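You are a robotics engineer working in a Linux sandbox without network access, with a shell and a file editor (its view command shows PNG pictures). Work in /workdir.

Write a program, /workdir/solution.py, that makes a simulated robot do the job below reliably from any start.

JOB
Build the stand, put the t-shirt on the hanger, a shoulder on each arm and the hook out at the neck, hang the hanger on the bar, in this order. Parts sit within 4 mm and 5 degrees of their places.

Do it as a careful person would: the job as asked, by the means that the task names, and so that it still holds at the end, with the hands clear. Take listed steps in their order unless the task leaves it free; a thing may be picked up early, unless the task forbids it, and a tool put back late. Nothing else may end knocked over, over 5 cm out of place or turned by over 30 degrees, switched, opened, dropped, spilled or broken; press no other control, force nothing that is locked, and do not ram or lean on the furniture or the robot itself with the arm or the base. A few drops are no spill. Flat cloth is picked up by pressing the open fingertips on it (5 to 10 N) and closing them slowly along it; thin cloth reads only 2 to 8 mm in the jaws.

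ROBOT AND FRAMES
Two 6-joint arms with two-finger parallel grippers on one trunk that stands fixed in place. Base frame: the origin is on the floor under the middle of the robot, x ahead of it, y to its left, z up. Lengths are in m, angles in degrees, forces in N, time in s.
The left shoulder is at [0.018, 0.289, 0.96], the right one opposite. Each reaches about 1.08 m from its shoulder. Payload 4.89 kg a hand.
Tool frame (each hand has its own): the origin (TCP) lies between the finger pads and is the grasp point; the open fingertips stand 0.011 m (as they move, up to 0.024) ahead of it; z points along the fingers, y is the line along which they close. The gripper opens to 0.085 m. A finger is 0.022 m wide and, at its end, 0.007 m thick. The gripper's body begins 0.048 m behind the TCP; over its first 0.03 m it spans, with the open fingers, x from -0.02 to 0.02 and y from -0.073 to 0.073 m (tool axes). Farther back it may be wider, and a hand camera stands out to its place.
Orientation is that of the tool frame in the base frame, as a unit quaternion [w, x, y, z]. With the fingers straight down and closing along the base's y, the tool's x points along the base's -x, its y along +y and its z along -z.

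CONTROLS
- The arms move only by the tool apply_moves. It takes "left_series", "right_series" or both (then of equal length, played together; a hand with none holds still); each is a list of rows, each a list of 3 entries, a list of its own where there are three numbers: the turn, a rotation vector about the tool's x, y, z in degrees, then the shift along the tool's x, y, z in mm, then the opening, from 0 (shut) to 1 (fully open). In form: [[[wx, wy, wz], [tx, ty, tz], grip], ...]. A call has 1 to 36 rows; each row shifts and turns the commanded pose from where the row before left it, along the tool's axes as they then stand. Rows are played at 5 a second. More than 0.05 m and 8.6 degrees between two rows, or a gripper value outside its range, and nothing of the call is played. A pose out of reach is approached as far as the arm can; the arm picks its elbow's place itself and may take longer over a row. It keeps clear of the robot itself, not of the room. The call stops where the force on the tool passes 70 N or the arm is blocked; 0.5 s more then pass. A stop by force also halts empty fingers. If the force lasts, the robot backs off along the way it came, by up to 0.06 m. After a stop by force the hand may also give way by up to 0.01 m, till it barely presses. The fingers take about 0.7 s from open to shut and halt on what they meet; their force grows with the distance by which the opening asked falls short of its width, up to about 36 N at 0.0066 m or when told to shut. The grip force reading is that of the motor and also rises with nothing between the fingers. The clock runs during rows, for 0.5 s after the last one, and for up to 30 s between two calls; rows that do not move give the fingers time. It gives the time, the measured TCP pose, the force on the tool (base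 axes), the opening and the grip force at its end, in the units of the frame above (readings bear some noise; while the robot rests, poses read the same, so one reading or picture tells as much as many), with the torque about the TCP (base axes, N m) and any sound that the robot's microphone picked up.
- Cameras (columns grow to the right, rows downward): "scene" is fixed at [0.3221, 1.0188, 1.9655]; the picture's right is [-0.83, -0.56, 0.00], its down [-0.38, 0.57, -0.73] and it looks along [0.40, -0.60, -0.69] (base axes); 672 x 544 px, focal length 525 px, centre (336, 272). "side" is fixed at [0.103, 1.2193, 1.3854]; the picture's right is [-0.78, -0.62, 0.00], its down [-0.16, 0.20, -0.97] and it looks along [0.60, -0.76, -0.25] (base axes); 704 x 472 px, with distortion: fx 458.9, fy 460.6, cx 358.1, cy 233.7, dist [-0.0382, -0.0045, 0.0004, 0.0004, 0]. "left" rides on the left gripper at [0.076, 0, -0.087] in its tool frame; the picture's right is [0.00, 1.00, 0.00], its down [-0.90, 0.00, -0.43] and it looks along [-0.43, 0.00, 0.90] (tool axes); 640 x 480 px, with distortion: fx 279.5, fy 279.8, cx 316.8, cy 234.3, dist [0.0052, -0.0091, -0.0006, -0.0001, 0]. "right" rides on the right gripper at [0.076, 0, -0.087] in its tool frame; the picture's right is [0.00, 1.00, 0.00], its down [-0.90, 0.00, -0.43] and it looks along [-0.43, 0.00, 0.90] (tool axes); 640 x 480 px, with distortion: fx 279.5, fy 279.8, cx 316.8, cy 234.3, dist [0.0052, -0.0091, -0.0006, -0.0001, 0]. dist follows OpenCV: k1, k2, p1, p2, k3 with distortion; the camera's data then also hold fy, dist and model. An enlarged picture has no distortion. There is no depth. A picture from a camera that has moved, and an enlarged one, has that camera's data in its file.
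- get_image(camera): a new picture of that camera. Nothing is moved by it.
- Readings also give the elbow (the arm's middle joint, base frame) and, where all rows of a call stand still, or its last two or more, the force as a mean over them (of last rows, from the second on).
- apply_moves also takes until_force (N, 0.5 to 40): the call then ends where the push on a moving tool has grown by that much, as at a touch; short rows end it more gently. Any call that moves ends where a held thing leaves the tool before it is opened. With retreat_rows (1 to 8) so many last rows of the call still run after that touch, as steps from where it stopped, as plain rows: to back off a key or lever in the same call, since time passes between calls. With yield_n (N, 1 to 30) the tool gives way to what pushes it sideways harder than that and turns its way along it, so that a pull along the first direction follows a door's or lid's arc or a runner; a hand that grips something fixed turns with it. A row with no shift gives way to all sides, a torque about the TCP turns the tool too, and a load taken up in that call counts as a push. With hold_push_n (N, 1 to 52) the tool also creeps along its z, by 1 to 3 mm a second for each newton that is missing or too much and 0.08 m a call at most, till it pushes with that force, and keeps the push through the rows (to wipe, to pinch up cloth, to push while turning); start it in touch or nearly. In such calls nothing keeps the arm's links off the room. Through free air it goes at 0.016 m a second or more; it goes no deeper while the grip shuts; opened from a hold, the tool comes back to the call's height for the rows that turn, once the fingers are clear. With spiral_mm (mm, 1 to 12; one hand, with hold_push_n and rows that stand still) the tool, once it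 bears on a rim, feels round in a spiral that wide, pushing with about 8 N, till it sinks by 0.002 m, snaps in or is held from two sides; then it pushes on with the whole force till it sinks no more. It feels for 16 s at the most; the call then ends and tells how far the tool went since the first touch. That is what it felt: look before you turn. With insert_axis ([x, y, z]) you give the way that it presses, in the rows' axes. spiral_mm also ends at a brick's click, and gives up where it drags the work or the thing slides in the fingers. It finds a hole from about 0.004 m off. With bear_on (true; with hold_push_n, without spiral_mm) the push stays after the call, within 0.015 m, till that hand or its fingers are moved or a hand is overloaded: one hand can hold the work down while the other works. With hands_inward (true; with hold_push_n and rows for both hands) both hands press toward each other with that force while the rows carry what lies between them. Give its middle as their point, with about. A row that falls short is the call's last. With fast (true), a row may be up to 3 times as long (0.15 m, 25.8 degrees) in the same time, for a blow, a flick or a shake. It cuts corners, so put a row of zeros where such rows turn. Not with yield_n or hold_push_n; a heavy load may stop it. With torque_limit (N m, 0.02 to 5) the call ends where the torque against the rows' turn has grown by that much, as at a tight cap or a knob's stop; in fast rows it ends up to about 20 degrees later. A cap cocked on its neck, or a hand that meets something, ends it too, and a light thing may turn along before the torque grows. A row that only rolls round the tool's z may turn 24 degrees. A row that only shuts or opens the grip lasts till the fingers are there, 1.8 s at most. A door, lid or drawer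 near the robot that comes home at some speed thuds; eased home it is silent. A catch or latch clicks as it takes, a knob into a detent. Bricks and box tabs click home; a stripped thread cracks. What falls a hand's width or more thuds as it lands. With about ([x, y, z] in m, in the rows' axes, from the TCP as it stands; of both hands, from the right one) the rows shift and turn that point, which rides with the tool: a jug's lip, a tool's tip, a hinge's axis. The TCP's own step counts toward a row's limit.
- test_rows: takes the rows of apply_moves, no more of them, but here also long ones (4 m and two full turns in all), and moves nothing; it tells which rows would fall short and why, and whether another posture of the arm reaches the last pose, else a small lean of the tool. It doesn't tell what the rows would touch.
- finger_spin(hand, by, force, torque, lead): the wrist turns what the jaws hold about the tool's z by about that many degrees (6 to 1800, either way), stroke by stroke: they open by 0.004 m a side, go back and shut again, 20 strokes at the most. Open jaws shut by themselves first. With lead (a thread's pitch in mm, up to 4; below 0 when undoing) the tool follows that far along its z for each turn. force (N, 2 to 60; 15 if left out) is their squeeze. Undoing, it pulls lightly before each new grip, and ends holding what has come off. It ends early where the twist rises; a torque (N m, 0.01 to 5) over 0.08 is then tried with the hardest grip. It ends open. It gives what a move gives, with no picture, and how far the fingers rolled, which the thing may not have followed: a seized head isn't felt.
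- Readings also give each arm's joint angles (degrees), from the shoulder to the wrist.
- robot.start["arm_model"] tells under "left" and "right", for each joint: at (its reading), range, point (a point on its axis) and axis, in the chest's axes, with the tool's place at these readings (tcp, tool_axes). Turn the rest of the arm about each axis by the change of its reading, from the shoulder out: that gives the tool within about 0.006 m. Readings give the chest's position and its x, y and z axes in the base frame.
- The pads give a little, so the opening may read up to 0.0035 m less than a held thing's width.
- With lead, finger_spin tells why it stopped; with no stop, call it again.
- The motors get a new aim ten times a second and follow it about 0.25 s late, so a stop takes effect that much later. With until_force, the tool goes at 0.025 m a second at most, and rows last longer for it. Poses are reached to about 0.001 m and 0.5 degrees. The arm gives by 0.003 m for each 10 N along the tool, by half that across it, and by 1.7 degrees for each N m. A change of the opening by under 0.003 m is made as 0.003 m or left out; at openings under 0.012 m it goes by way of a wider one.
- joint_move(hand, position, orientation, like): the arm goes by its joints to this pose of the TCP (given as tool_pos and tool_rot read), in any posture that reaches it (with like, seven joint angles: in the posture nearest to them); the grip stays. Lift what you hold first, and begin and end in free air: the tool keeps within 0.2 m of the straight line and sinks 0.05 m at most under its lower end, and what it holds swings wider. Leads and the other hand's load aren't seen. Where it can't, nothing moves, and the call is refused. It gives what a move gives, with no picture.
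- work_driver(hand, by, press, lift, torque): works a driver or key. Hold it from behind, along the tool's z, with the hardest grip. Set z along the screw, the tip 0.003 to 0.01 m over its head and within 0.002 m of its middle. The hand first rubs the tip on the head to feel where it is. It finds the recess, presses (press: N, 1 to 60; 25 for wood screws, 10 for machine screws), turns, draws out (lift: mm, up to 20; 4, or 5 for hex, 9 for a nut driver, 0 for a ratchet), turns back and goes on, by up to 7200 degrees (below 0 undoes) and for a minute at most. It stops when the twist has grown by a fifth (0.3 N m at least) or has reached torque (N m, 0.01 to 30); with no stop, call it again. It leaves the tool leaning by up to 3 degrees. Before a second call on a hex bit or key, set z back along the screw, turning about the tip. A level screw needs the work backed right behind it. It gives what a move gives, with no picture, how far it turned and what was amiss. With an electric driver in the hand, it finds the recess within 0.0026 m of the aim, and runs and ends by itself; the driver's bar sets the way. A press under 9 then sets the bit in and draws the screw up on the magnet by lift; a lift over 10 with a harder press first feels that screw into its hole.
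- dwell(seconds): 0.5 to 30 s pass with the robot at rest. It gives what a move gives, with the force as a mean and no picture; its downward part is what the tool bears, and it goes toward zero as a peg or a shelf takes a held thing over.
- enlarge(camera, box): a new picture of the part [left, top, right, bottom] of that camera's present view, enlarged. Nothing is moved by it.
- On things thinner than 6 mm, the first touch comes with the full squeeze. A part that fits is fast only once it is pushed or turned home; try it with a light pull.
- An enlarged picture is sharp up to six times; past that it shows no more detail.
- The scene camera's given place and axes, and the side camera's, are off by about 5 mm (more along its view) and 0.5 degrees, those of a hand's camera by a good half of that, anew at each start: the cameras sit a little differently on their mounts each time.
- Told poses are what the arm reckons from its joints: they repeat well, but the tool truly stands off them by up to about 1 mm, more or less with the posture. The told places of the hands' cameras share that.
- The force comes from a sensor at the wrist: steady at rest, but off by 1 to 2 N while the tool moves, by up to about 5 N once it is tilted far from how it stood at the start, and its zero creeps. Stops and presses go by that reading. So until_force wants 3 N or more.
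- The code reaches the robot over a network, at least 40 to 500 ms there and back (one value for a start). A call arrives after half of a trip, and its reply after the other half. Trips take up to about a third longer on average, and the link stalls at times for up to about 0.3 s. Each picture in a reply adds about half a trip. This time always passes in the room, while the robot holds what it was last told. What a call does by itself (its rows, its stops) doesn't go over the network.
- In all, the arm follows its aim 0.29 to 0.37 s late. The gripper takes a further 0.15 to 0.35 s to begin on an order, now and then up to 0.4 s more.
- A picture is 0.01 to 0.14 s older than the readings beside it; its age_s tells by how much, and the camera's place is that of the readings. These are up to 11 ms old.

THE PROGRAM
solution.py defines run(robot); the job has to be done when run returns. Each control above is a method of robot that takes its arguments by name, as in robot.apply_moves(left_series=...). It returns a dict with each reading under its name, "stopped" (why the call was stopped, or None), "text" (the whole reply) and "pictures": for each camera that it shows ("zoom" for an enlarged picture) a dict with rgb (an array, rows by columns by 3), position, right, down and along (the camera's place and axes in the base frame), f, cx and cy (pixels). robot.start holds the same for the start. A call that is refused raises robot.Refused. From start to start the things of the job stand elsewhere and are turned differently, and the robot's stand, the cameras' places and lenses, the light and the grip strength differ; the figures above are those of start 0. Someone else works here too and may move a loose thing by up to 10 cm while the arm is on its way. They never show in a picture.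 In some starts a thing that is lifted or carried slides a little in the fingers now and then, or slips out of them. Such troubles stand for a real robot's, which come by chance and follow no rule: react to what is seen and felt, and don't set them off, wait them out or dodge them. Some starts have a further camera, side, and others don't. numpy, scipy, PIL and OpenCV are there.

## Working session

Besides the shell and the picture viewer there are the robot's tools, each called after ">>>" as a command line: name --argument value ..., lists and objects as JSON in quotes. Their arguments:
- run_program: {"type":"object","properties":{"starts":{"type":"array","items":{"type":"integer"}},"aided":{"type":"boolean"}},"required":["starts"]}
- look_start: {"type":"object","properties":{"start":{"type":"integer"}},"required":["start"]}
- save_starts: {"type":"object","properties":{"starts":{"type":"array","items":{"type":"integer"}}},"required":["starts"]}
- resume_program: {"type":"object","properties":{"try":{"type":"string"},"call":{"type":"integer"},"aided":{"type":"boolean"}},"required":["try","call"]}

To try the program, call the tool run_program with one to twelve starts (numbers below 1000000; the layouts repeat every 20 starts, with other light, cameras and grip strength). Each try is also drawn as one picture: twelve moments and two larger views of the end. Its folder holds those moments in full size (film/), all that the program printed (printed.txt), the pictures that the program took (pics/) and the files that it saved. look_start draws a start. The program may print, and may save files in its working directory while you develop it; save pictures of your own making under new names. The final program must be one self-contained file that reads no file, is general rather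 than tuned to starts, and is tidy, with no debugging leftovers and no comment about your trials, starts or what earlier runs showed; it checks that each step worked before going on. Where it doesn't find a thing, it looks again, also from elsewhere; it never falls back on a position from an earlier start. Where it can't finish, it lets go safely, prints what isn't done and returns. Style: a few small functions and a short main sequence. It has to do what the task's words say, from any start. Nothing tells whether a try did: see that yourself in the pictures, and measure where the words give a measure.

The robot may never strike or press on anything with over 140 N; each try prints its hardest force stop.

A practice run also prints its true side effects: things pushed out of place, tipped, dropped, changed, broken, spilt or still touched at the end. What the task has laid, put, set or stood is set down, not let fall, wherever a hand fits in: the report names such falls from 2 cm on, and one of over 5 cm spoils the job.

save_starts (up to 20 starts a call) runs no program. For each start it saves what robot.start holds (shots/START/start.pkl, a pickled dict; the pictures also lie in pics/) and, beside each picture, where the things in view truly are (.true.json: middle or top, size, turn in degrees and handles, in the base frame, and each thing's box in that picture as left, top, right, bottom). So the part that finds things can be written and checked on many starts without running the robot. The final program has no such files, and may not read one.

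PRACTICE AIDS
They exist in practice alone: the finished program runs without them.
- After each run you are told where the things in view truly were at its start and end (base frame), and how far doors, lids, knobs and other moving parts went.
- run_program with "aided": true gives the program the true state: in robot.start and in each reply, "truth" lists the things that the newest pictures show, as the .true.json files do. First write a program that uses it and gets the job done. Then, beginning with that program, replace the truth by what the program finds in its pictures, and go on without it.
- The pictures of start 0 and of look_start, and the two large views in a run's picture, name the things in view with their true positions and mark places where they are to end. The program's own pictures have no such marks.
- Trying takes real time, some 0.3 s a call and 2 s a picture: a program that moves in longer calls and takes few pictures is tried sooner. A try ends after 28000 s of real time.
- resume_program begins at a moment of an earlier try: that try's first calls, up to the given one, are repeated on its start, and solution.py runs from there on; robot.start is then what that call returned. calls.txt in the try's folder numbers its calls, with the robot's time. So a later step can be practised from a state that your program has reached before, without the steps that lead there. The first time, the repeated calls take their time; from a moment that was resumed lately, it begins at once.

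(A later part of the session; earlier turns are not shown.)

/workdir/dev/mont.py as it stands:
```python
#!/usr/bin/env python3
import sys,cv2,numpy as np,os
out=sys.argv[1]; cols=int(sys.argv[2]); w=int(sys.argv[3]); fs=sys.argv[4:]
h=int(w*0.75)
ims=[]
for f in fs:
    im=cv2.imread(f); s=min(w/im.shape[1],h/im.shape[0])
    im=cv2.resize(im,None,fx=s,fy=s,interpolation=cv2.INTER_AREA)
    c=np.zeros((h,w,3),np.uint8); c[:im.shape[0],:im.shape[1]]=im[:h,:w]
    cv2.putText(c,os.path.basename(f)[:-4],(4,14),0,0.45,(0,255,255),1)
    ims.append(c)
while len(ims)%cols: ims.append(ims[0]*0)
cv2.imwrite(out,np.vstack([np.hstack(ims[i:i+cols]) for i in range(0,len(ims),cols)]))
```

```bash
cd /workdir && cat dev/fake.py dev/patch.py dev/lib.py; sed -n 365,400p runs/017_start18/solution.py
```

```text
"""kinematic dry run of solution.py: python3 dev/fake.py START"""
import sys,pickle,json,glob,numpy as np,os,time
src=open('/workdir/solution.py').read(); G={}; exec(compile(src,'solution.py','exec'),G)
from scipy.spatial.transform import Rotation
os.makedirs('/tmp/fk',exist_ok=True); os.chdir('/tmp/fk')
if os.path.exists('log.txt'): os.remove('log.txt')
G['keep']=lambda *a: None
if os.path.exists('/workdir/dev/patch.py'): exec(open('/workdir/dev/patch.py').read(),G)
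class Fake:
    class Refused(Exception): pass
    def __init__(s,n):
        s.n=n
        s.start=pickle.load(open(f'/workdir/shots/{n}/start.pkl','rb'))
        th={}
        for f in glob.glob(f'/workdir/shots/{n}/pics/*.true.json'):
            for x in json.load(open(f))['things']: th[(x['name'],tuple(x['centre']))]=x
        s.start['truth']=list(th.values()); s.now=dict(s.start); s.now['text']=''
        for t in s.start['truth']:
            if t['name']=='t-shirt': t['neck']=[0.627,0.178,1.085]
        s.T={h:G['Rig'](s).pose(h) for h in ('left','right')}; s.calls=0; s.width={'left':0.002,'right':0.002}
    def apply_moves(s,**a):
        s.calls+=1
        for h in s.T:
            for w,t,g in a.get(h+'_series',[]):
                assert np.linalg.norm(w)<8.6*(3 if a.get('fast') else 1)+1e-6 and np.linalg.norm(t)<50*(3 if a.get('fast') else 1)+1e-6
                s.T[h]=s.T[h]@G['frame'](np.array(t)/1000,Rotation.from_rotvec(np.radians(w)).as_matrix())
                s.now[h+'_finger_gap']=max(s.width[h],g*0.085)
            if a.get(h+'_series') and a.get('insert_axis'): s.T[h]=s.T[h]@G['frame'](np.array(a['insert_axis'])*G.get('SINK',0.013))
            q=G['joints_for'](h,s.T[h])
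            if G['slack'](q)<0: sys.stderr.write(f'{s.n} {h} t={s.now["clock"]} bad {q}\n')
            x,y,z,w=Rotation.from_matrix(s.T[h][:3,:3]).as_quat()
            s.now[h+'_tool_rot']=[w,x,y,z]; s.now[h+'_tool_pos']=list(s.T[h][:3,3])
            if q is not None: s.now[h+'_joint angles']=list(np.insert(q,2,0))
        s.now['clock']=round(s.now['clock']+0.7+0.2*max(len(a.get(h+'_series',[])) for h in s.T),1)
        return dict(s.now)
    def dwell(s,seconds): s.now['clock']+=seconds; return dict(s.now)
    def get_image(s,camera): return dict(s.now,pictures=s.start['pictures'])
    def enlarge(s,camera,box): return dict(s.now,pictures={'zoom':s.start['pictures'][camera]})
np.set_printoptions(precision=3,suppress=True,linewidth=200)
for n in sys.argv[1:]:
    import io,contextlib,traceback
    buf=io.StringIO(); r=Fake(int(n)); t0=time.time()
    try:
        with contextlib.redirect_stdout(buf): G['run'](r)
        print(n,'ok',r.now['clock'],'calls',r.calls,'cpu',round(time.time()-t0),buf.getvalue()[-600:])
    except Exception as e:
        print(n,buf.getvalue()[-600:]); tb=traceback.extract_tb(e.__traceback__); print(" > ".join(f"{f.name}:{f.lineno}" for f in tb[1:]), repr(e)[:200])
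NAMES={'joiner':'tube joiner','hook':'side hook','head':'post head','knob':'end knob','tube':'steel tube','bar':'top bar','eye':'top bar','hanger':'hanger'}
def true_parts(th):
    out=[]
    for kind,name in list(NAMES.items())[:6]:
        for t in th:
            if t['name']!=name: continue
            c=np.array(t['centre']); y=t['yaw']
            if kind=='tube': T=frame(c,turn(Z,wrap(y+90,180)))@frame(-0.1675*X,turn(Y,90))
            elif kind=='bar': T=frame(c-0.008*Z,turn(Z,y))
            elif kind=='hook': T=frame([*(c-0.025*heading(y))[:2],TABLE],turn(Z,y))@RESTS[kind][0]
            elif kind=='knob': T=frame([*(c+0.016*heading(y))[:2],TABLE],turn(Z,y+180))@RESTS[kind][0]
            else: T=frame([*c[:2],TABLE])
            out.append(Part(kind,T))
    return out
class _V:
    def __init__(s,*a): s.share={'cloth':np.zeros((9,9))}
    def figure(s,*a): return 0,0
    def peak(s,*a):
        b=[t for t in TH if t['name']=='rail base'][0]; return 1,frame([*b['centre'][:2],0.732],turn(Z,b['yaw']+180))
    def point(s,p): c=[t for t in TH if t['name']=='t-shirt'][0]['centre']; return np.array([[c[0]+a,c[1]+b,0.732] for a in (-.05,0,.05) for b in (-.06,0,.06)])
TopView=_V
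_survey=survey; _inspect=inspect
def survey(rig,attempt=0):
    global TH,small_parts,rods
    TH=rig.robot.start['truth']; parts=rig.loose or true_parts(TH)
    small_parts=lambda v:[p for p in rig.loose or parts if p.kind not in LONG]; rods=lambda v:[p for p in rig.loose or parts if p.kind in LONG]
    _survey(rig,attempt)
def edge_fit(pics,T,*a,**k): return 1,T
class _F: cost=0
def _ls(f,x,**a): r=_F(); r.x=x; return r
class optimize: least_squares=staticmethod(_ls)
def clear_of(*a): return None
_co=close_on
def close_on(rig,hand,kind,T):
    rig.robot.width[hand]=0.0075 if kind=='hook' and abs(rig.pose(hand)[2,2])<0.5 else WIDTH[kind]
    _co(rig,hand,kind,T)
    G=np.linalg.inv(rig.held[hand].pose); print(f'{kind[:2]}{hand[0].upper()}{G[2,3]*1000:.0f}/{np.degrees(np.arccos(np.clip(-G[2,2],-1,1))):.0f}'+('r' if G[2,0]>0.5 else ''),end=' ')
_sd=set_down
def set_down(rig,hand): print('RELAY',end=' '); _sd(rig,hand)
def press_on(*a): return True
DRY=1
def slide_home(rig,hand,place,way): place(way); let_go(rig,hand)
_tv=views_of
def views_of(rig,hand,point,count):
    r=_tv(rig,hand,point,count); print('v'+'/'.join(f"{yaw_of(point-p['position']):.0f}^{np.degrees(np.arcsin(unit(p['position']-point)[2])):.0f}" for p in r),end=' '); return r
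def zoom_on(rig,camera,point,size): return camera in HANDS and camera_at(rig,camera,rig.pose(camera))


def note_hanger(rig,view): pass
if 'tell' in globals():
    import builtins; print=builtins.print
    def tell(rig,m): pass
    def note(rig,m):
        if '!!' in m or 'travel' in m: print(m)
    def keep(*a): pass
    _play=Rig.play
    def _pl(s,paths,*a,**k):
        if 'bar' in s.fixed:
          worst=(1,)
          for i in range(len(next(iter(paths.values())))):
            q={h:joints_for(h,paths[h][i]) if h in paths else s.joints(h) for h in HANDS}
            for h in paths:
                if slack(q[h])<0: print('SLACK',h,s.now['clock'],i,q[h]); return _play(s,paths,*a,**k)
                r=Room(s,h,load=NOTHING,beside=arm_balls(OTHER[h],q[OTHER[h]],s.gap(OTHER[h]),NOTHING),without=['shirt']+s.loose); c=r.clearances(q[h]).min(1)[1:]
                c[0]=min(c[0],distances(arm_balls(h,q[h],s.gap(h),load_of(s,h)),r.things).min())
                worst=min(worst,(round(c.min(),3),h,int(c.argmin()),i))
          if worst[0]<0.02: print('CLOSE',s.now['clock'],worst,end=' ')
        return _play(s,paths,*a,**k)
    Rig.play=_pl
    Rig.force=lambda s,h: np.array([0,0,(s.pose('right')[2,3]-s.pose('left')[2,3])*60])
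import glob
for f in sorted(glob.glob('/workdir/src/[a-y]_*.py')): exec(compile(open(f).read(),f,'exec'))
import json, pickle, os, sys, time
np.set_printoptions(precision=4,suppress=True,linewidth=180)
def loadpic(path):
    p=json.load(open(path[:-4]+'.json')); p={k:(np.array(v) if isinstance(v,list) else v) for k,v in p.items()}
    p['rgb']=cv2.imread(path)[...,::-1].copy(); return p
def wr(name,im,gamma=1):
    im=np.asarray(im)
    if im.dtype==bool: im=im*255
    if gamma!=1: im=255*(im/255.)**gamma
    im=np.clip(im,0,255).astype(np.uint8)
    cv2.imwrite(name,im[...,::-1] if im.ndim==3 else im)
def ortho(pic,centre,size,z,px=0.0005,yaw=0):
    """top view: image up = +x (rotated by yaw), image left = +y"""
    nx,ny=int(size[0]/px),int(size[1]/px)
    i,j=np.mgrid[:nx,:ny]
    P=np.array([centre[0],centre[1],z])+((nx/2-i)*px)[...,None]*heading(yaw)+((ny/2-j)*px)[...,None]*heading(yaw+90)
    uv=project(pic,P).astype(np.float32)
    return cv2.remap(pic['rgb'],uv[...,0],uv[...,1],cv2.INTER_CUBIC)
def loadrun(path,hand=None):
    p=json.load(open(path[:-4]+'.json')); tr=p.pop('truth'); p={k:(np.array(v) if isinstance(v,list) else v) for k,v in p.items()}
    p['rgb']=cv2.imread(path)[...,::-1].copy(); p['truth']=tr
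    k=int(np.argmin([np.linalg.norm(placed(T,LENS)-p['position']) for T in p['tools']])); p['tool']=p['tools'][k]; p['hand']=HANDS[k]
    p['clear']=clear_of(p,carried(p['tool'],np.vstack([HAND_BALLS[[2,5,6,7]],finger_balls(p.get('gaps',[0.085]*2)[k])]))); return p
def tr(p,name): return [t for t in p['truth'] if t['name']==name]
NAMES={'joiner':'tube joiner','hook':'side hook','head':'post head','knob':'end knob','tube':'steel tube','bar':'top bar'}
def alltruth(pics):
    return list({(t['name'],tuple(t['centre'])):t for p in pics for t in p['truth']}.values())
def overlay(p,T,solids,col=(0,255,0),im=None):
    im=(255*(p['rgb']/255.)**0.7).astype(np.uint8).copy() if im is None else im
    for u in project(p,outline(p['position'],T,solids)[0]): cv2.circle(im,tuple(np.round(u).astype(int)),1,col,-1)
    return im
def sheet(ims,cols,w,name='/tmp/m1.png'):
    ims=[cv2.resize(i,(w,w*3//4),interpolation=cv2.INTER_AREA) for i in ims]; ims+=[ims[0]*0]*(-len(ims)%cols)
    wr(name,np.vstack([np.hstack(ims[k:k+cols]) for k in range(0,len(ims),cols)]))
def loadraw(path,gap=0.085):
    """a picture from a run's pics/ folder"""
    p=loadpic(path); y=p['right']; z=unit(0.903*p['along']-0.43*p['down']); R=np.column_stack([np.cross(y,z),y,z]); p['tool']=frame(p['position']-R@LENS,R)
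    p['clear']=clear_of(p,carried(p['tool'],np.vstack([HAND_BALLS[[2,5,6,7]],finger_balls(gap)]))); return p
def look_down(cam_at,target,yaw):
    """tool pose with the camera at cam_at, its axis through target; picture's up toward heading yaw"""
    d=unit(np.array(target)-cam_at); r=unit(np.cross(d,-heading(yaw))); dn=np.cross(d,r)
    R=np.column_stack([-0.903*dn-0.43*d,r,-0.43*dn+0.903*d]); u,_,vt=np.linalg.svd(R); R=u@vt
    return frame(np.array(cam_at)-R@LENS,R)
EDGE=[.464,.468,.568,.528,.52,.524,.568,.552,.528,.572,.508,.528,.536,.56,.524,.524,.512,.524,.512,.57]
def clear_table(rig,edge,y0):
    for t in rig.robot.start['truth']:
        c=np.array(t['centre'])
        if t['name'] in ('tube joiner','side hook','post head','end knob') and abs(c[1]-y0)<0.36 and c[1]<shirt(rig)['centre'][1]-0.14:
            h='left' if c[1]>0 else 'right'
            yaw=wrap(t['yaw'],180) if t['name']=='side hook' else 0
            T=tool([c[0],c[1],0.85],yaw)
            rig.go(h,T,grips={h:0.55},**FAST); rig.go(h,shifted(T,-0.104*Z),step=0.03); rig.jaws(h,0,1)
            rig.go(h,[T,tool([edge-0.07,c[1],0.85],0)],**FAST); rig.jaws(h,0.6,1)
            rig.go(h,tool([0.55,0.3*SIDE[h],1.0]),**FAST)
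def flat_hanger(point,uv,a):
    u,v=heading(a),heading(a+90)
    return frame(np.array(point)-uv[0]*u-uv[1]*v,np.column_stack([u,v,Z]))
def at(H,u,v,n=0): return H[:3,3]+H[:3,:3]@[u,v,n]
def spin(T,degrees,parts=1):
    return [frame(T[:3,3],turn(Z,degrees*(k+1)/parts)@T[:3,:3]) for k in range(parts)]
NOSE=np.array([-0.166,-0.080]); TIP1=(0.184,-0.080)
def ring_way(rho):
    way=[[(-0.06,-0.126,45),(-0.11,-0.122,28)],[(-0.155,-0.080-rho+0.002,5)]]
    for d in (-25,-50,-75,-100):
        m=heading(d+90)[:2]; p=NOSE-rho*m-0.005*heading(d)[:2]
        way.append([(p[0],p[1],max(d,-90))])
    way.append([(-0.19,-0.035,-90),(-0.15,-0.012,-90)]); way.append([(-0.085,0.02,-75)])
    return way
def run(robot):
    rig=Rig(robot)
    n=layout(rig)
    #          kind az slide depth  a      b     rho
    kind,az,slide,deep,pa,pb,rho={
      0:('A',-90,0.035,0.010,0,-45,0.042), 11:('A',-90,0.035,0.010,-30,-20,0.047), 14:('A',-80,0.05,0.008,-15,-45,0.042), 15:('A',-90,0.02,0.012,-30,-45,0.047),
```

```bash
cd /workdir && cat src/e_parts.py src/g_find.py src/h_hold.py
```

```text
# ---------------------------------------------------------------- the parts

def rod(a, b, radius):
    """A cylinder; plain numbers stand for heights on the part's own axis."""
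    return (a * Z if np.isscalar(a) else np.array(a, float)), (b * Z if np.isscalar(b) else np.array(b, float)), radius


def lying(radius, tilt=90):
    return frame([0, 0, radius], turn(Y, tilt))


# The hanger's wire as (x, z) from the middle of its stem; the hook opens toward x.
HANGER_ARM = [(0, -0.011), (0.048, -0.037), (0.17, -0.087), (0.18, -0.094), (0.183, -0.104), (0.179, -0.115), (0.168, -0.1215)]
HANGER_HOOK = [(0, -0.011), (0, 0.01), (-0.022, 0.042), (-0.0235, 0.054), (-0.018, 0.067), (-0.007, 0.074), (0.005, 0.074),
               (0.016, 0.068), (0.022, 0.056), (0.022, 0.046)]
HANGER_LINES = [[(x, -0.1215) for x in (-0.168, -0.056, 0.056, 0.168)], HANGER_ARM, [(-x, z) for x, z in HANGER_ARM], HANGER_HOOK]

# A part's own frame has its origin in the face that goes on first and z up, as it sits in the stand.
SOLIDS = {
    'tube': [rod(0, 0.335, 0.008)],
    'joiner': [rod(0, 0.076, 0.0125)],
    'hook': [rod(0, 0.014, 0.0135), rod([0.013, 0, 0.004], [0.047, 0, 0.004], 0.0038),
             rod([0.047, 0, 0.004], [0.06, 0, 0.02], 0.0038)],
    'head': [rod(0, 0.043, 0.0125), rod(0.043, 0.072, 0.004)],
    'bar': [rod([-0.186, 0, 0.008], [0.186, 0, 0.008], 0.008), rod([-0.2, 0, 0], [-0.2, 0, 0.016], 0.0135),
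            rod([0.2, 0, 0], [0.2, 0, 0.016], 0.0135)],
    'knob': [rod(0, 0.015, 0.0104), rod(0.015, 0.024, 0.0119), rod(0.024, 0.028, 0.0095), rod(0.028, 0.0312, 0.0052)],
    'hanger': [rod([a[0], 0, a[1]], [b[0], 0, b[1]], 0.0025) for line in HANGER_LINES for a, b in zip(line, line[1:])],
}
# The edges by which a held part's first end is seen.
ENDS = {
    'tube': [rod(0.045, 0, 0.008)],
    'joiner': [rod(0.035, 0, 0.0125)],
    'hook': [rod(0.014, 0, 0.0135), rod(0, 0.014, 0.0135)],
    'head': [rod(0.042, 0, 0.0125), rod(0.0001, 0, 0.0085)],
    'bar': [rod(0.016, 0, 0.0135), rod(0, 0.016, 0.0135)],
    'knob': [rod(0.008, 0, 0.0104), rod(0.0001, 0, 0.004)],
}
RESTS = {
    'tube': [lying(0.008)],
    'bar': [np.eye(4)],
    'joiner': [np.eye(4), lying(0.0125)],
    'hook': [frame([0, 0, 0], turn(Y, 2)), frame([0, 0, 0.0135], turn(X, 90)), frame([0, 0, 0.0135], turn(X, -90)),
             frame([0, 0, 0.018], turn(Y, -8) @ turn(X, 180))],
    'head': [np.eye(4), lying(0.0125)],
    'knob': [lying(0.0104, 85), np.eye(4)],
}
COLOUR = {'joiner': 'black', 'hook': 'pink', 'head': 'white', 'knob': 'pink'}


def placed(T, points):
    return np.asarray(points) @ T[:3, :3].T + T[:3, 3]


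def spokes(axis, count):
    u = unit(np.cross(axis, X if abs(unit(axis)[0]) < 0.9 else Y))
    angles = np.linspace(0, 2 * np.pi, count, endpoint=False)[:, None]
    return np.cos(angles) * u + np.sin(angles) * np.cross(unit(axis), u)


def middle_of(kind, T):
    a, b, _ = SOLIDS[kind][0]
    return placed(T, (a + b) / 2)


class Part:
    """A part with its pose: in the base frame where it lies, in the tool frame while it is held."""

    def __init__(self, kind, pose, score=1.0):
        self.kind, self.pose, self.score = kind, pose, score
        self.middle = middle_of(kind, pose)

    def balls(self):
        return carried(self.pose, np.vstack([chain(a, b, r) for a, b, r in SOLIDS[self.kind]]))


# ---------------------------------------------------------------- finding things

SOCKET_TOP, RACK_HEIGHT, HANGER_HEIGHT = 0.782, 0.746, 0.7425
LONG = ('tube', 'bar')
BASE_FIGURE = [((-0.2, 0), (0.2, 0), 0.036), ((-0.2, -0.11), (-0.2, 0.11), 0.036), ((0.2, -0.11), (0.2, 0.11), 0.036)]
PAD_EDGE = np.array([(-10.5, 42.6, -25), (-10.5, 42.6, 9.5), (10.5, 42.6, 9.5), (10.5, 50, 9.5), (10.5, 50, -28), (10.5, 42.6, -28)]) / 1000
OPEN_PADS = [rod(a, b, 0) for line in (PAD_EDGE, PAD_EDGE * [1, -1, 1]) for a, b in zip(line, line[1:])]


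def look_at(rig, hand, target, size, views):
    """Goes to the first of the views (arguments of `sighting`) that is reached and unobstructed; takes a picture."""
    room = Room(rig, hand, gap=None if rig.held[hand] else SPAN)
    blockers = np.vstack([room.arm, room.things])

    def rate(T):
        if slack(q := joints_for(hand, T)) < 0:
            return 0
        eye = placed(T, LENS)
        sight = chain(eye, target + 0.06 * unit(eye - target), 0.003)
        return min(room.ease(T), room.clearances(q)[1:3].min() / 0.05, distances(sight, blockers).min() / 0.01)

    T = choose((sighting(target, *view) for view in views), rate, f'the {hand} camera has no view of {target.round(2)}')
    travel(rig, hand, T, None if rig.held[hand] else 1)
    return zoom_on(rig, hand, target, size)


def from_above(hand, target, distance):
    return [(distance, outward(hand, target) + yaw, lean, 0, off)
            for lean, off in ((0, 5), (12, 5), (25, 10), (38, 10), (50, 15)) for yaw in (0, 30, -30, 60, -60)]


def overview(rig, shift):
    pics = []
    park(rig, 'right')
    for hand in HANDS:
        for y in (0.12, 0.42) * (not rig.held[hand]):
            travel(rig, hand, tool(np.array([0.66, SIDE[hand] * y, 1.1]) + shift), 1)
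            pics.append(rig.picture(hand))
        park(rig, hand)
    return pics


def distinct(parts):
    kept = []
    for part in sorted(parts, key=lambda p: -p.score):
        if all(np.linalg.norm(part.middle - other.middle) > 0.03 for other in kept):
            kept.append(part)
    return kept


def is_eye(part, others):
    """Whether what looks like a joiner is one of the bar's dark eyes."""
    eyes = [placed(other.pose, x * X) for other in others if other.kind == 'bar' for x in (-0.2, 0.2)]
    return part.kind == 'joiner' and any(np.linalg.norm((part.middle - eye)[:2]) < 0.06 for eye in eyes)


def raise_post(rig, hand, top):
    foot = rig.sockets[hand]
    rig.fixed[hand] = chain([*foot[:2], TABLE], [*foot[:2], top], 0.016 + 0.02 * (top - SOCKET_TOP))


def note_base(rig, view):
    score, T = view.peak(*view.figure('white', BASE_FIGURE, range(20, 162, 2)))
    if score < 0.45:
        raise Failed('the base is not in sight')
    rig.fixed['base'] = carried(T, np.vstack([chain([*a, -0.012], [*b, -0.012], 0.017) for a, b, _ in BASE_FIGURE]))
    for hand in HANDS:
        socket = placed(T, [0.2 * SIDE[hand], 0, SOCKET_TOP - T[2, 3]])
        if hand not in rig.sockets or np.linalg.norm(socket - rig.sockets[hand]) > 0.015:
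            rig.sockets[hand] = socket
        raise_post(rig, hand, rig.fixed[hand][-1, 2] if hand in rig.fixed else SOCKET_TOP)


def note_hanger(rig, view):
    strokes = [((a[0], -a[2] - 0.03), (b[0], -b[2] - 0.03), 0.004) for a, b, _ in SOLIDS['hanger']]
    score, T = view.peak(*view.figure('pink', strokes, range(0, 360, 3)))
    if score > 0.12:
        rig.loose.append(Part('hanger', T @ frame(-0.03 * Y, turn(X, 90)), score))


def survey(rig, attempt=0):
    """Looks over the table, from elsewhere at each attempt, and notes what lies where."""
    pics = overview(rig, ([0, 0, 0], [-0.08, -0.1, 0.03], [0.02, 0.1, -0.03])[attempt % 3])
    view = TopView(pics, [0.8, 0, 0.732], (0.45, 0.9), 0.003)
    note_base(rig, view)
    heap = view.point(9 * np.argwhere(ndimage.minimum_filter(view.share['cloth'], 21)[::9, ::9] > 0.6)[:, ::-1])
    rig.fixed['shirt'] = np.column_stack([heap, np.full(len(heap), 0.04)])
    small = [part for pic in pics for part in small_parts(TopView([pic], [*pic['position'][:2], 0.735] + 0.1 * X, (0.3, 0.36), 0.0012))]
    long = [part for pic in pics for part in rods(TopView([pic], [*pic['position'][:2], RACK_HEIGHT] + 0.2 * X, (0.45, 0.45), 0.003))]
    rig.loose = distinct(long + [part for part in small if not is_eye(part, long)])
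    note_hanger(rig, TopView(pics, [0.9, 0, HANGER_HEIGHT], (0.4, 0.9), 0.003))
    behind = max([rig.sockets['right'][0] + 0.13] + [part.balls()[:, 0].max() for part in long])
    rig.fixed['sheet'] = np.vstack([chain([behind + x, -0.8, z], [behind + x, 0, z], 0.06, 17) for x, z in ((0.085, 0.77), (0.13, 0.86), (0.18, 0.95))])


def parts_round(rig, pic, spot, reach):
    found = []
    for part in small_parts(TopView([pic], [*spot[:2], 0.735], (reach, reach), reach / 200)):
        if part.kind == 'joiner' and part.pose[2, 2] > 0.9:
            score, pose = edge_fit(pic, part.pose, [rod(0.06, 0.076, 0.0125)], [0.012 * X, 0.012 * Y])
            part = Part('joiner', pose, score - 0.06)
        if part.score > 0.66 and not is_eye(part, rig.loose):
            found.append(part)
    return found


def inspect(rig, hand, part):
    """Looks at a loose part from close by and notes what lies there now; returns the parts of its kind."""
    spot = part.middle
    if part.kind in LONG:
        yaw = wrap(yaw_of(part.pose[:3, 2 if part.kind == 'tube' else 0]), 180)
        views = [(0.36, yaw, lean, roll, 12) for lean in (0, 10, 20, 30) for roll in (90, -90)]
        found = rods(TopView([look_at(rig, hand, spot, 0.9, views)], [*spot[:2], RACK_HEIGHT], (0.33, 0.33), 0.002))
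    else:
        across = sorted((wrap(yaw_of(part.pose[:3, 0]) + side - outward(hand, spot)) for side in (90, -90)), key=abs)
        views = [(0.22, outward(hand, spot) + yaw, 35, yaw, 5) for yaw in across if part.kind == 'hook']
        found = parts_round(rig, look_at(rig, hand, spot, 0.18, views + from_above(hand, spot, 0.22)), spot, 0.1)
        if all(p.kind != part.kind for p in found):
            found = parts_round(rig, rig.picture(hand), spot, 0.18)
    rig.loose = found + [p for p in rig.loose if p is not part and
                         all(np.linalg.norm(p.middle - q.middle) > (0.09 if p.kind in LONG and q.kind in LONG else 0.04) for q in found)]
    return [p for p in found if p.kind == part.kind]


def calibrate(rig, hand):
    """Finds how the hand's camera sits on its mount, from where it sees the open fingertips."""
    rig.jaws(hand, 1, 1)
    T = rig.pose(hand)
    _, seen = edge_fit(zoom_on(rig, hand, T[:3, 3], 0.16), T, OPEN_PADS, 0.011 * T[:3, :3].T, trust=0)
    rig.mounts[hand] += (T - seen)[:3, 3] @ T[:3, :3]


def crossing(pics, points):
    """The point nearest to the lines of sight from each picture's camera through its point."""
    across = [np.eye(3) - np.outer(d, d) for d in (unit(p - pic['position']) for pic, p in zip(pics, points))]
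    return np.linalg.solve(sum(across), sum(a @ p for a, p in zip(across, points)))


def locate(pics, T, solids, play, name):
    """Fits a round thing, within +-play of T, in one or two pictures; returns the pose on which they agree."""
    sights = [unit(T[:3, 3] - pic['position']) for pic in pics]
    first = edge_fit(pics[0], T, solids, np.diag(play), [5 * sights[0]], 0.12)[1]
    if len(pics) == 1:
        score, found = edge_fit(pics[0], first, solids, [*0.002 * spokes(sights[0], 4)[:2], 0.006 * sights[0]], [2 * sights[0]])
    else:
        ray = first[:3, 3] - pics[0]['position']
        ray /= np.linalg.norm(ray / play)
        T = frame(first[:3, 3] + ray * (ray / play @ ((T - first)[:3, 3] / play)), T[:3, :3])
        second = edge_fit(pics[1], T, solids, [1.2 * ray, 0.003 * unit(np.cross(*sights))], [5 * sights[1]], 0.12)[1]
        T = frame(crossing(pics, [first[:3, 3], second[:3, 3]]), T[:3, :3])
        scores, fine = zip(*(edge_fit(pic, T, solids, 0.004 * spokes(sight, 4)[:2], [5 * sight]) for pic, sight in zip(pics, sights)))
        sideways = np.array([unit(np.cross(sight, T[:3, 2])) for sight in sights])
        lean = np.linalg.solve(sideways.T @ sideways + 0.6 * np.eye(3), sum(s * (s @ P[:3, 2]) for s, P in zip(sideways, fine)))
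        score = min(scores)
        found = frame(crossing(pics, [P[:3, 3] for P in fine]), Rotation.from_rotvec(np.cross(T[:3, 2], lean)).as_matrix() @ T[:3, :3])
    if score < 0.42:
        raise Failed(f'the {name} is not seen where it should be')
    return found


# ---------------------------------------------------------------- picking, passing and setting down

WIDTH = {'tube': 0.016, 'joiner': 0.025, 'hook': 0.027, 'head': 0.025, 'bar': 0.016, 'knob': 0.025, 'hanger': 0.005}
ROUND = ('tube', 'joiner', 'head', 'knob')
MEETING_PLACE = np.array([0.66, 0, 1.12])


def grip(point, yaw, lean, roll=0, short=0.004):
    """A tool pose in a part's frame, with the pads' middle a little short of a point."""
    G = tool(point, yaw, lean, roll)
    return shifted(G, -short * G[:3, 2])


def side_grips(kind, hand):
    """Grips from the side, as they are needed high on a post."""
    if kind == 'tube':
        return [grip(s * Z, 0, lean, roll) for lean, roll in ((60, 0), (75, 0), (90, 0), (75, 180), (90, 180))
                for s in (0.125, 0.145, 0.11, 0.165, 0.185, 0.205, 0.225)]
    if kind == 'hook':
        return [grip([0.033, 0, 0.004], -SIDE[hand] * yaw, 90, -90 * SIDE[hand]) for yaw in (90, 100, 80)]
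    if kind == 'bar':
        return [grip([0.16, 0, 0.008], yaw, 90, 90) for yaw in (-100, -110, -120)]
    return [grip({'joiner': 0.055, 'head': 0.015, 'knob': 0.016}[kind] * Z, 0, lean) for lean in (90, 105, 75)]


def top_grips(kind):
    if kind == 'hook':
        return [frame(0.007 * Z, turn(X, over)) @ grip([x, 0, 0.001], yaw, lean)
                for over in (0, 180) for x in (0, 0.032) for yaw, lean in ((0, 20), (180, -20), (0, 0), (180, 0), (0, 35))]
    if kind == 'bar':
        return [grip([x, 0, 0.008], yaw, lean) for x in (0, 0.04, -0.04) for lean in (0, 20) for yaw in (0, 180)]
    return [grip({'joiner': 0.057, 'head': 0.045, 'knob': 0.02}[kind] * Z, 0, lean)
            for lean in {'tube': (), 'joiner': (40, 50), 'head': (15, 30), 'knob': (45,)}[kind]]


def likenesses(part, hand):
    """The poses in which a part looks the same."""
    poses = [part.pose]
    if part.kind in ('tube', 'joiner'):
        poses.append(part.pose @ frame(SOLIDS[part.kind][0][1], turn(Y, 180) @ turn(Z, 180)))
    if part.kind == 'bar':
        poses.append(part.pose @ frame(0 * Z, turn(Z, 180)))
    if part.kind in ROUND and abs(part.pose[2, 2]) > 0.9:
        foot = min(poses, key=lambda T: T[2, 3])[:3, 3]
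        poses = [frame(foot, turn(Z, outward(hand, foot) + yaw)) for yaw in (0, 15, -15, 30, -30, 50, -50, 70, -70, 90, -90)]
    return poses


def above_table(T):
    """A tool pose drawn back along the fingers till their tips clear the table."""
    lack = TABLE + 0.0005 - (T[2, 3] + 0.024 * T[2, 2] - 0.011 * abs(T[2, 0]) - 0.022 * abs(T[2, 1]))
    return shifted(T, max(lack, 0) * T[:3, 2] / T[2, 2])


def opening_for(kind):
    return (WIDTH[kind] + (0.014 if kind in LONG else 0.022)) / SPAN


def holds(rig, hand):
    """Whether the part is still in the hand; forgets it if not."""
    if rig.held[hand] and rig.gap(hand) < 0.003:
        rig.held[hand] = None
    return bool(rig.held[hand])


def held_pose(rig, hand):
    return rig.pose(hand) @ rig.held[hand].pose


def let_go(rig, hand, away=None):
    rig.jaws(hand, min(1, (rig.gap(hand) + 0.02) / SPAN), 2)
    rig.held[hand] = None
    if away is not None:
        rig.go(hand, shifted(rig.pose(hand), away), step=0.025)


def close_on(rig, hand, kind, T):
    """Shuts the jaws on a part that stands at T."""
    if not 0.003 < rig.jaws(hand, 0, 1) < WIDTH[kind] + 0.004:
        let_go(rig, hand, -0.07 * rig.pose(hand)[:3, 2])
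        raise Failed(f'the {hand} hand missed the {kind}')
    if kind in ROUND:
        T = T @ frame(0 * Z, turn(Z, yaw_of(rig.pose(hand)[:3, 2] @ T[:3, :3])))
    rig.held[hand] = Part(kind, np.linalg.inv(rig.pose(hand)) @ T)


def pickups(rig, part, hand):
    """(ease, part pose, grip) of the ways in which a hand can take a part where it lies."""
    room = Room(rig, hand, gap=opening_for(part.kind) * SPAN, beside=NOTHING, without=[part, 'shirt'])
    for G, P in product(side_grips(part.kind, hand) + top_grips(part.kind), likenesses(part, hand)):
        T = P @ G
        if T[2, 2] < -0.6 and abs(T[2, 1]) < 0.1:
            T = above_table(T)
            if (ease := room.ease(T, shifted(T, 0.08 * Z))) > 0:
                yield ease, P, np.linalg.inv(P) @ T


def pick(rig, hand, part, P, G):
    T = P @ G
    above = shifted(T, 0.08 * (Z - T[2, 1] * T[:3, 1]))
    travel(rig, hand, above, opening_for(part.kind))
    if rig.go(hand, T, step=0.005, options=dict(until_force=6)) and rig.pose(hand)[2, 3] > T[2, 3] + 0.004:
        rig.go(hand, above)
        raise Failed(f'something is in the way to the {part.kind}')
    close_on(rig, hand, part.kind, P)
    rig.loose.remove(part)
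    if rig.go(hand, shifted(T, 0.09 * Z), step=0.02) or not holds(rig, hand):
        raise Failed(f'the {part.kind} slipped')


def meetings(rig, giver, kind, G, wanted):
    """(ease, giver's pose, taker's pose) of the ways to pass a part held by grip G to one of the wanted grips."""
    taker = OTHER[giver]
    for G2, b, a in product(wanted, (35, 20, 50, 0), (35, 50, 20, 65) if kind in ROUND else (None,)):
        if kind == 'tube' and abs(G2[2, 3] - G[2, 3]) < 0.05:
            continue
        spin = -SIDE[taker] * b - yaw_of(G2[:3, 2])
        place = MEETING_PLACE - G2[2, 3] * Z
        over = turn(G2[:3, 2], 180 if G[2, 2] > 0.6 else 0)
        giving = frame(place, turn(Z, spin if a is None else -SIDE[giver] * a) @ over) @ G
        taking = frame(place, turn(Z, spin) @ over) @ G2
        if slack(q := joints_for(giver, giving)) > 8:
            room = Room(rig, taker, gap=0.04, beside=arm_balls(giver, q, WIDTH[kind], NOTHING))
            if (ease := room.ease(taking, shifted(taking, -0.07 * taking[:3, 2]))) > 0:
                yield ease, giving, taking


def take_over(rig, taker, T):
    """The taker grips, at the pose T, the part that the other hand holds."""
    part = rig.held[OTHER[taker]]
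    travel(rig, taker, shifted(T, -0.07 * T[:3, 2]), 0.45)
    if not holds(rig, OTHER[taker]) or rig.go(taker, T, step=0.005, options=dict(until_force=8)):
        rig.go(taker, shifted(T, -0.07 * T[:3, 2]))
        raise Failed(f'the {part.kind} is not where the {taker} hand reached for it')
    close_on(rig, taker, part.kind, rig.pose(OTHER[taker]) @ part.pose)


def hand_over(rig, giver, giving, taking):
    park(rig, OTHER[giver])
    travel(rig, giver, giving)
    take_over(rig, OTHER[giver], taking)
    let_go(rig, giver, -0.08 * giving[:3, 2])
    park(rig, giver)


def set_down(rig, hand):
    """Puts the held part on a free spot of the table that both hands reach."""
    kind, G = rig.held[hand].kind, np.linalg.inv(rig.held[hand].pose)
    park(rig, OTHER[hand])
    room = Room(rig, hand, gap=0.05, load=NOTHING)
    ahead = (rig.sockets['left'][0] + rig.sockets['right'][0]) / 2

    def rate(P):
        balls = Part(kind, P).balls()
        free = min(distances(balls, room.things).min() / 0.06, (balls[:, 0].min() - ahead + 0.3) / 0.02)
        return min(free, room.ease(above_table(P @ G), shifted(P @ G, 0.08 * Z))) if free > 0 else 0

    spots = product(RESTS[kind], (0, 0.06, -0.06, 0.12, -0.12, 0.2, -0.2), (0.22, 0.17, 0.26), (0, 30, -30, 60, -60, 90, -90, 135, -135, 180))
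    poses = (frame([ahead - back, y, TABLE], turn(Z, outward(hand, [ahead - back, y, 0]) + yaw)) @ rest for rest, y, back, yaw in spots)
    P = choose((shifted(P, (P[:3, 3] - middle_of(kind, P)) * [1, 1, 0]) for P in poses if (P @ G)[2, 2] < -0.5), rate, f'no room to set the {kind} down')
    travel(rig, hand, shifted(P @ G, 0.08 * Z))
    rig.go(hand, shifted(P @ G, 0.02 * Z), step=0.02)
    rig.go(hand, shifted(P @ G, -0.01 * Z), step=0.002, options=dict(until_force=4))
    let_go(rig, hand, 0.09 * Z)
    rig.loose.append(Part(kind, P))
```

```bash
cd /workdir && ls runs/017_start18 | tr '\n' ' '; cat runs/017_start18/log.txt | cut -c1-260; cat dev/g.sh; dev/g.sh 4 480 runs/017_start18/{es,e,el,f,fl,fs,g,gl,gs,h,hl,hs}.png
```

```text
a.png b.png c.png calls.txt d.png e.png el.png es.png f.png film.png fl.png fs.png g.png gl.png gs.png h.png hl.png hs.png i0.png i0l.png i0s.png i1.png i1l.png i1s.png i2.png i2l.png i2s.png i3.png i3l.png i3s.png i4.png i4l.png i4s.png i5.png i5l.png i5s.png i6.png i6l.png i6s.png i7.png i7l.png i7s.png log.txt printed.txt solution.py y.png yl.png ys.png z.png zl.png zs.png t=105.2 a roll 36.95217893122896 gaps 0.0021 0.0852 F [ 0.3 -0.3 -1.5] [-1.8  3.   0.2] T [0.03, 0.0, 0.0] neck [0.653, 0.19, 1.082] [(-81.0, 90)]
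t=111.9 grasp gaps 0.0021 0.0015 F [ 0.5 -0.5 -1.4] [-1.4  3.   1.2] T [0.06, 0.02, 0.01] neck [0.674, 0.191, 1.083] [(-81.0, 90)]
t=136.2 e gaps 0.0063 0.0015 F [-0.4  0.5  0.3] [-0.2 -0.2 -0.2] T [-0.05, -0.07, -0.01] neck [0.579, 0.037, 0.815] [(9.0, 90)]
t=139.8 f gaps 0.0063 0.0015 F [-5.3  1.7 -1.6] [ 4.2 -1.6  1. ] T [-0.05, -0.54, -0.31] neck [0.581, 0.036, 0.816] [(24.0, 90)]
t=142.4 g gaps 0.0063 0.0015 F [-4.1  0.4 -3.9] [ 2.8 -0.5  3.5] T [0.23, -0.23, -0.27] neck [0.645, 0.027, 0.807] [(41.0, 89)]
t=144.9 h gaps 0.0063 0.0015 F [ 0.  -1.5  0.3] [-1.   1.2 -0.1] T [0.0, -0.05, -0.12] neck [0.676, 0.008, 0.788] [(54.0, 90)]
   None off L [-1.16658921e-04 -7.93916846e-05 -2.96344962e-04] R [-0.00035815  0.00014068 -0.0004    ]
t=148.7 i0 gaps 0.0063 0.0015 F [-0.3 -2.8 -1. ] [-0.5  2.7  1.3] T [0.0, -0.02, -0.14] neck [0.657, -0.037, 0.812] [(53.0, 88)]
   None off L [-9.16658921e-04 -3.37939168e-03 -9.63449621e-05] R [-0.00033084  0.00274104  0.0006    ]
t=151.6 i1 gaps 0.0063 0.0015 F [  0.3 -11.3  -1.3] [-1.1 13.4  1. ] T [-0.1, 0.05, -0.22] neck [0.636, -0.072, 0.812] [(51.0, 87)]
   None off L [-0.00071666 -0.00607939  0.00050366] R [-0.00021969  0.00545164  0.001     ]
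t=154.5 i2 gaps 0.0063 0.0021 F [ -1.3 -29.3  -1.6] [ 0.1 31.5 -0.5] T [-0.2, 0.05, -0.36] neck [0.617, -0.098, 0.813] [(50.0, 87)]
   None off L [-0.00101666 -0.00267939  0.00020366] R [0.00071183 0.00304209 0.002     ]
t=157.3 i3 gaps 0.0069 0.0021 F [ -4.3 -38.6  -2.1] [ 3.6 40.8 -0.1] T [-0.21, 0.09, -0.49] neck [0.599, -0.095, 0.81] [(49.0, 87)]
   None off L [-0.00181666 -0.00217939 -0.00069634] R [0.00040642 0.00252546 0.0005    ]
t=160.3 i4 gaps 0.0069 0.0021 F [ -8.7 -44.8  -2.6] [ 7.7 47.9  0.2] T [-0.18, 0.05, -0.56] neck [0.583, -0.097, 0.808] [(49.0, 87)]
   None off L [-5.16658921e-04 -7.93916846e-05 -8.96344962e-04] R [4.29852028e-04 2.28825455e-05 3.00000000e-04]
t=162.9 i5 gaps 0.0069 0.0021 F [-11.5 -43.4  -2.9] [10.7 46.4  0.1] T [-0.16, 0.11, -0.57] neck [0.568, -0.091, 0.809] [(50.0, 86)]
   None off L [0.00438334 0.01392061 0.00100366] R [ 0.00241825 -0.01262418 -0.0059    ]
t=166.5 i6 gaps 0.0069 0.0015 F [-1.4 -2.7 -0.2] [-0.2  5.5 -2.2] T [0.05, -0.06, -0.05] neck [0.567, -0.026, 0.828] [(51.0, 86)]
   None off L [0.00018334 0.00092061 0.00030366] R [-0.00144953 -0.00458627 -0.0011    ]
t=169.5 i7 gaps 0.0069 0.0015 F [ 0.1  1.1 -0.8] [-0.6  1.2 -1.5] T [-0.05, 0.02, -0.01] neck [0.584, 0.049, 0.82] [(51.0, 87)]
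t=175.2 y gaps 0.0069 0.0336 F [-0.2 -0.7 -0.5] [ 0.   0.2 -0.3] T [0.14, 0.0, -0.02] neck [0.574, 0.038, 0.804] [(51.0, 87)]
t=183.0 z gaps 0.0063 0.0336 F [ 0.6 -1.8 -3.6] [-0.9 -0.3  2.4] T [-0.06, -0.38, 0.12] neck [0.656, 0.296, 1.302] [(-114.0, 3)]
#!/bin/bash
# montage with gamma: g.sh cols width files -> /tmp/m1.png
python3 /workdir/dev/mont.py /tmp/m1.png "$@"
python3 -c "
import cv2,numpy as np
im=cv2.imread('/tmp/m1.png'); cv2.imwrite('/tmp/m1.png',(255*(im/255.)**0.6).astype(np.uint8))"
```

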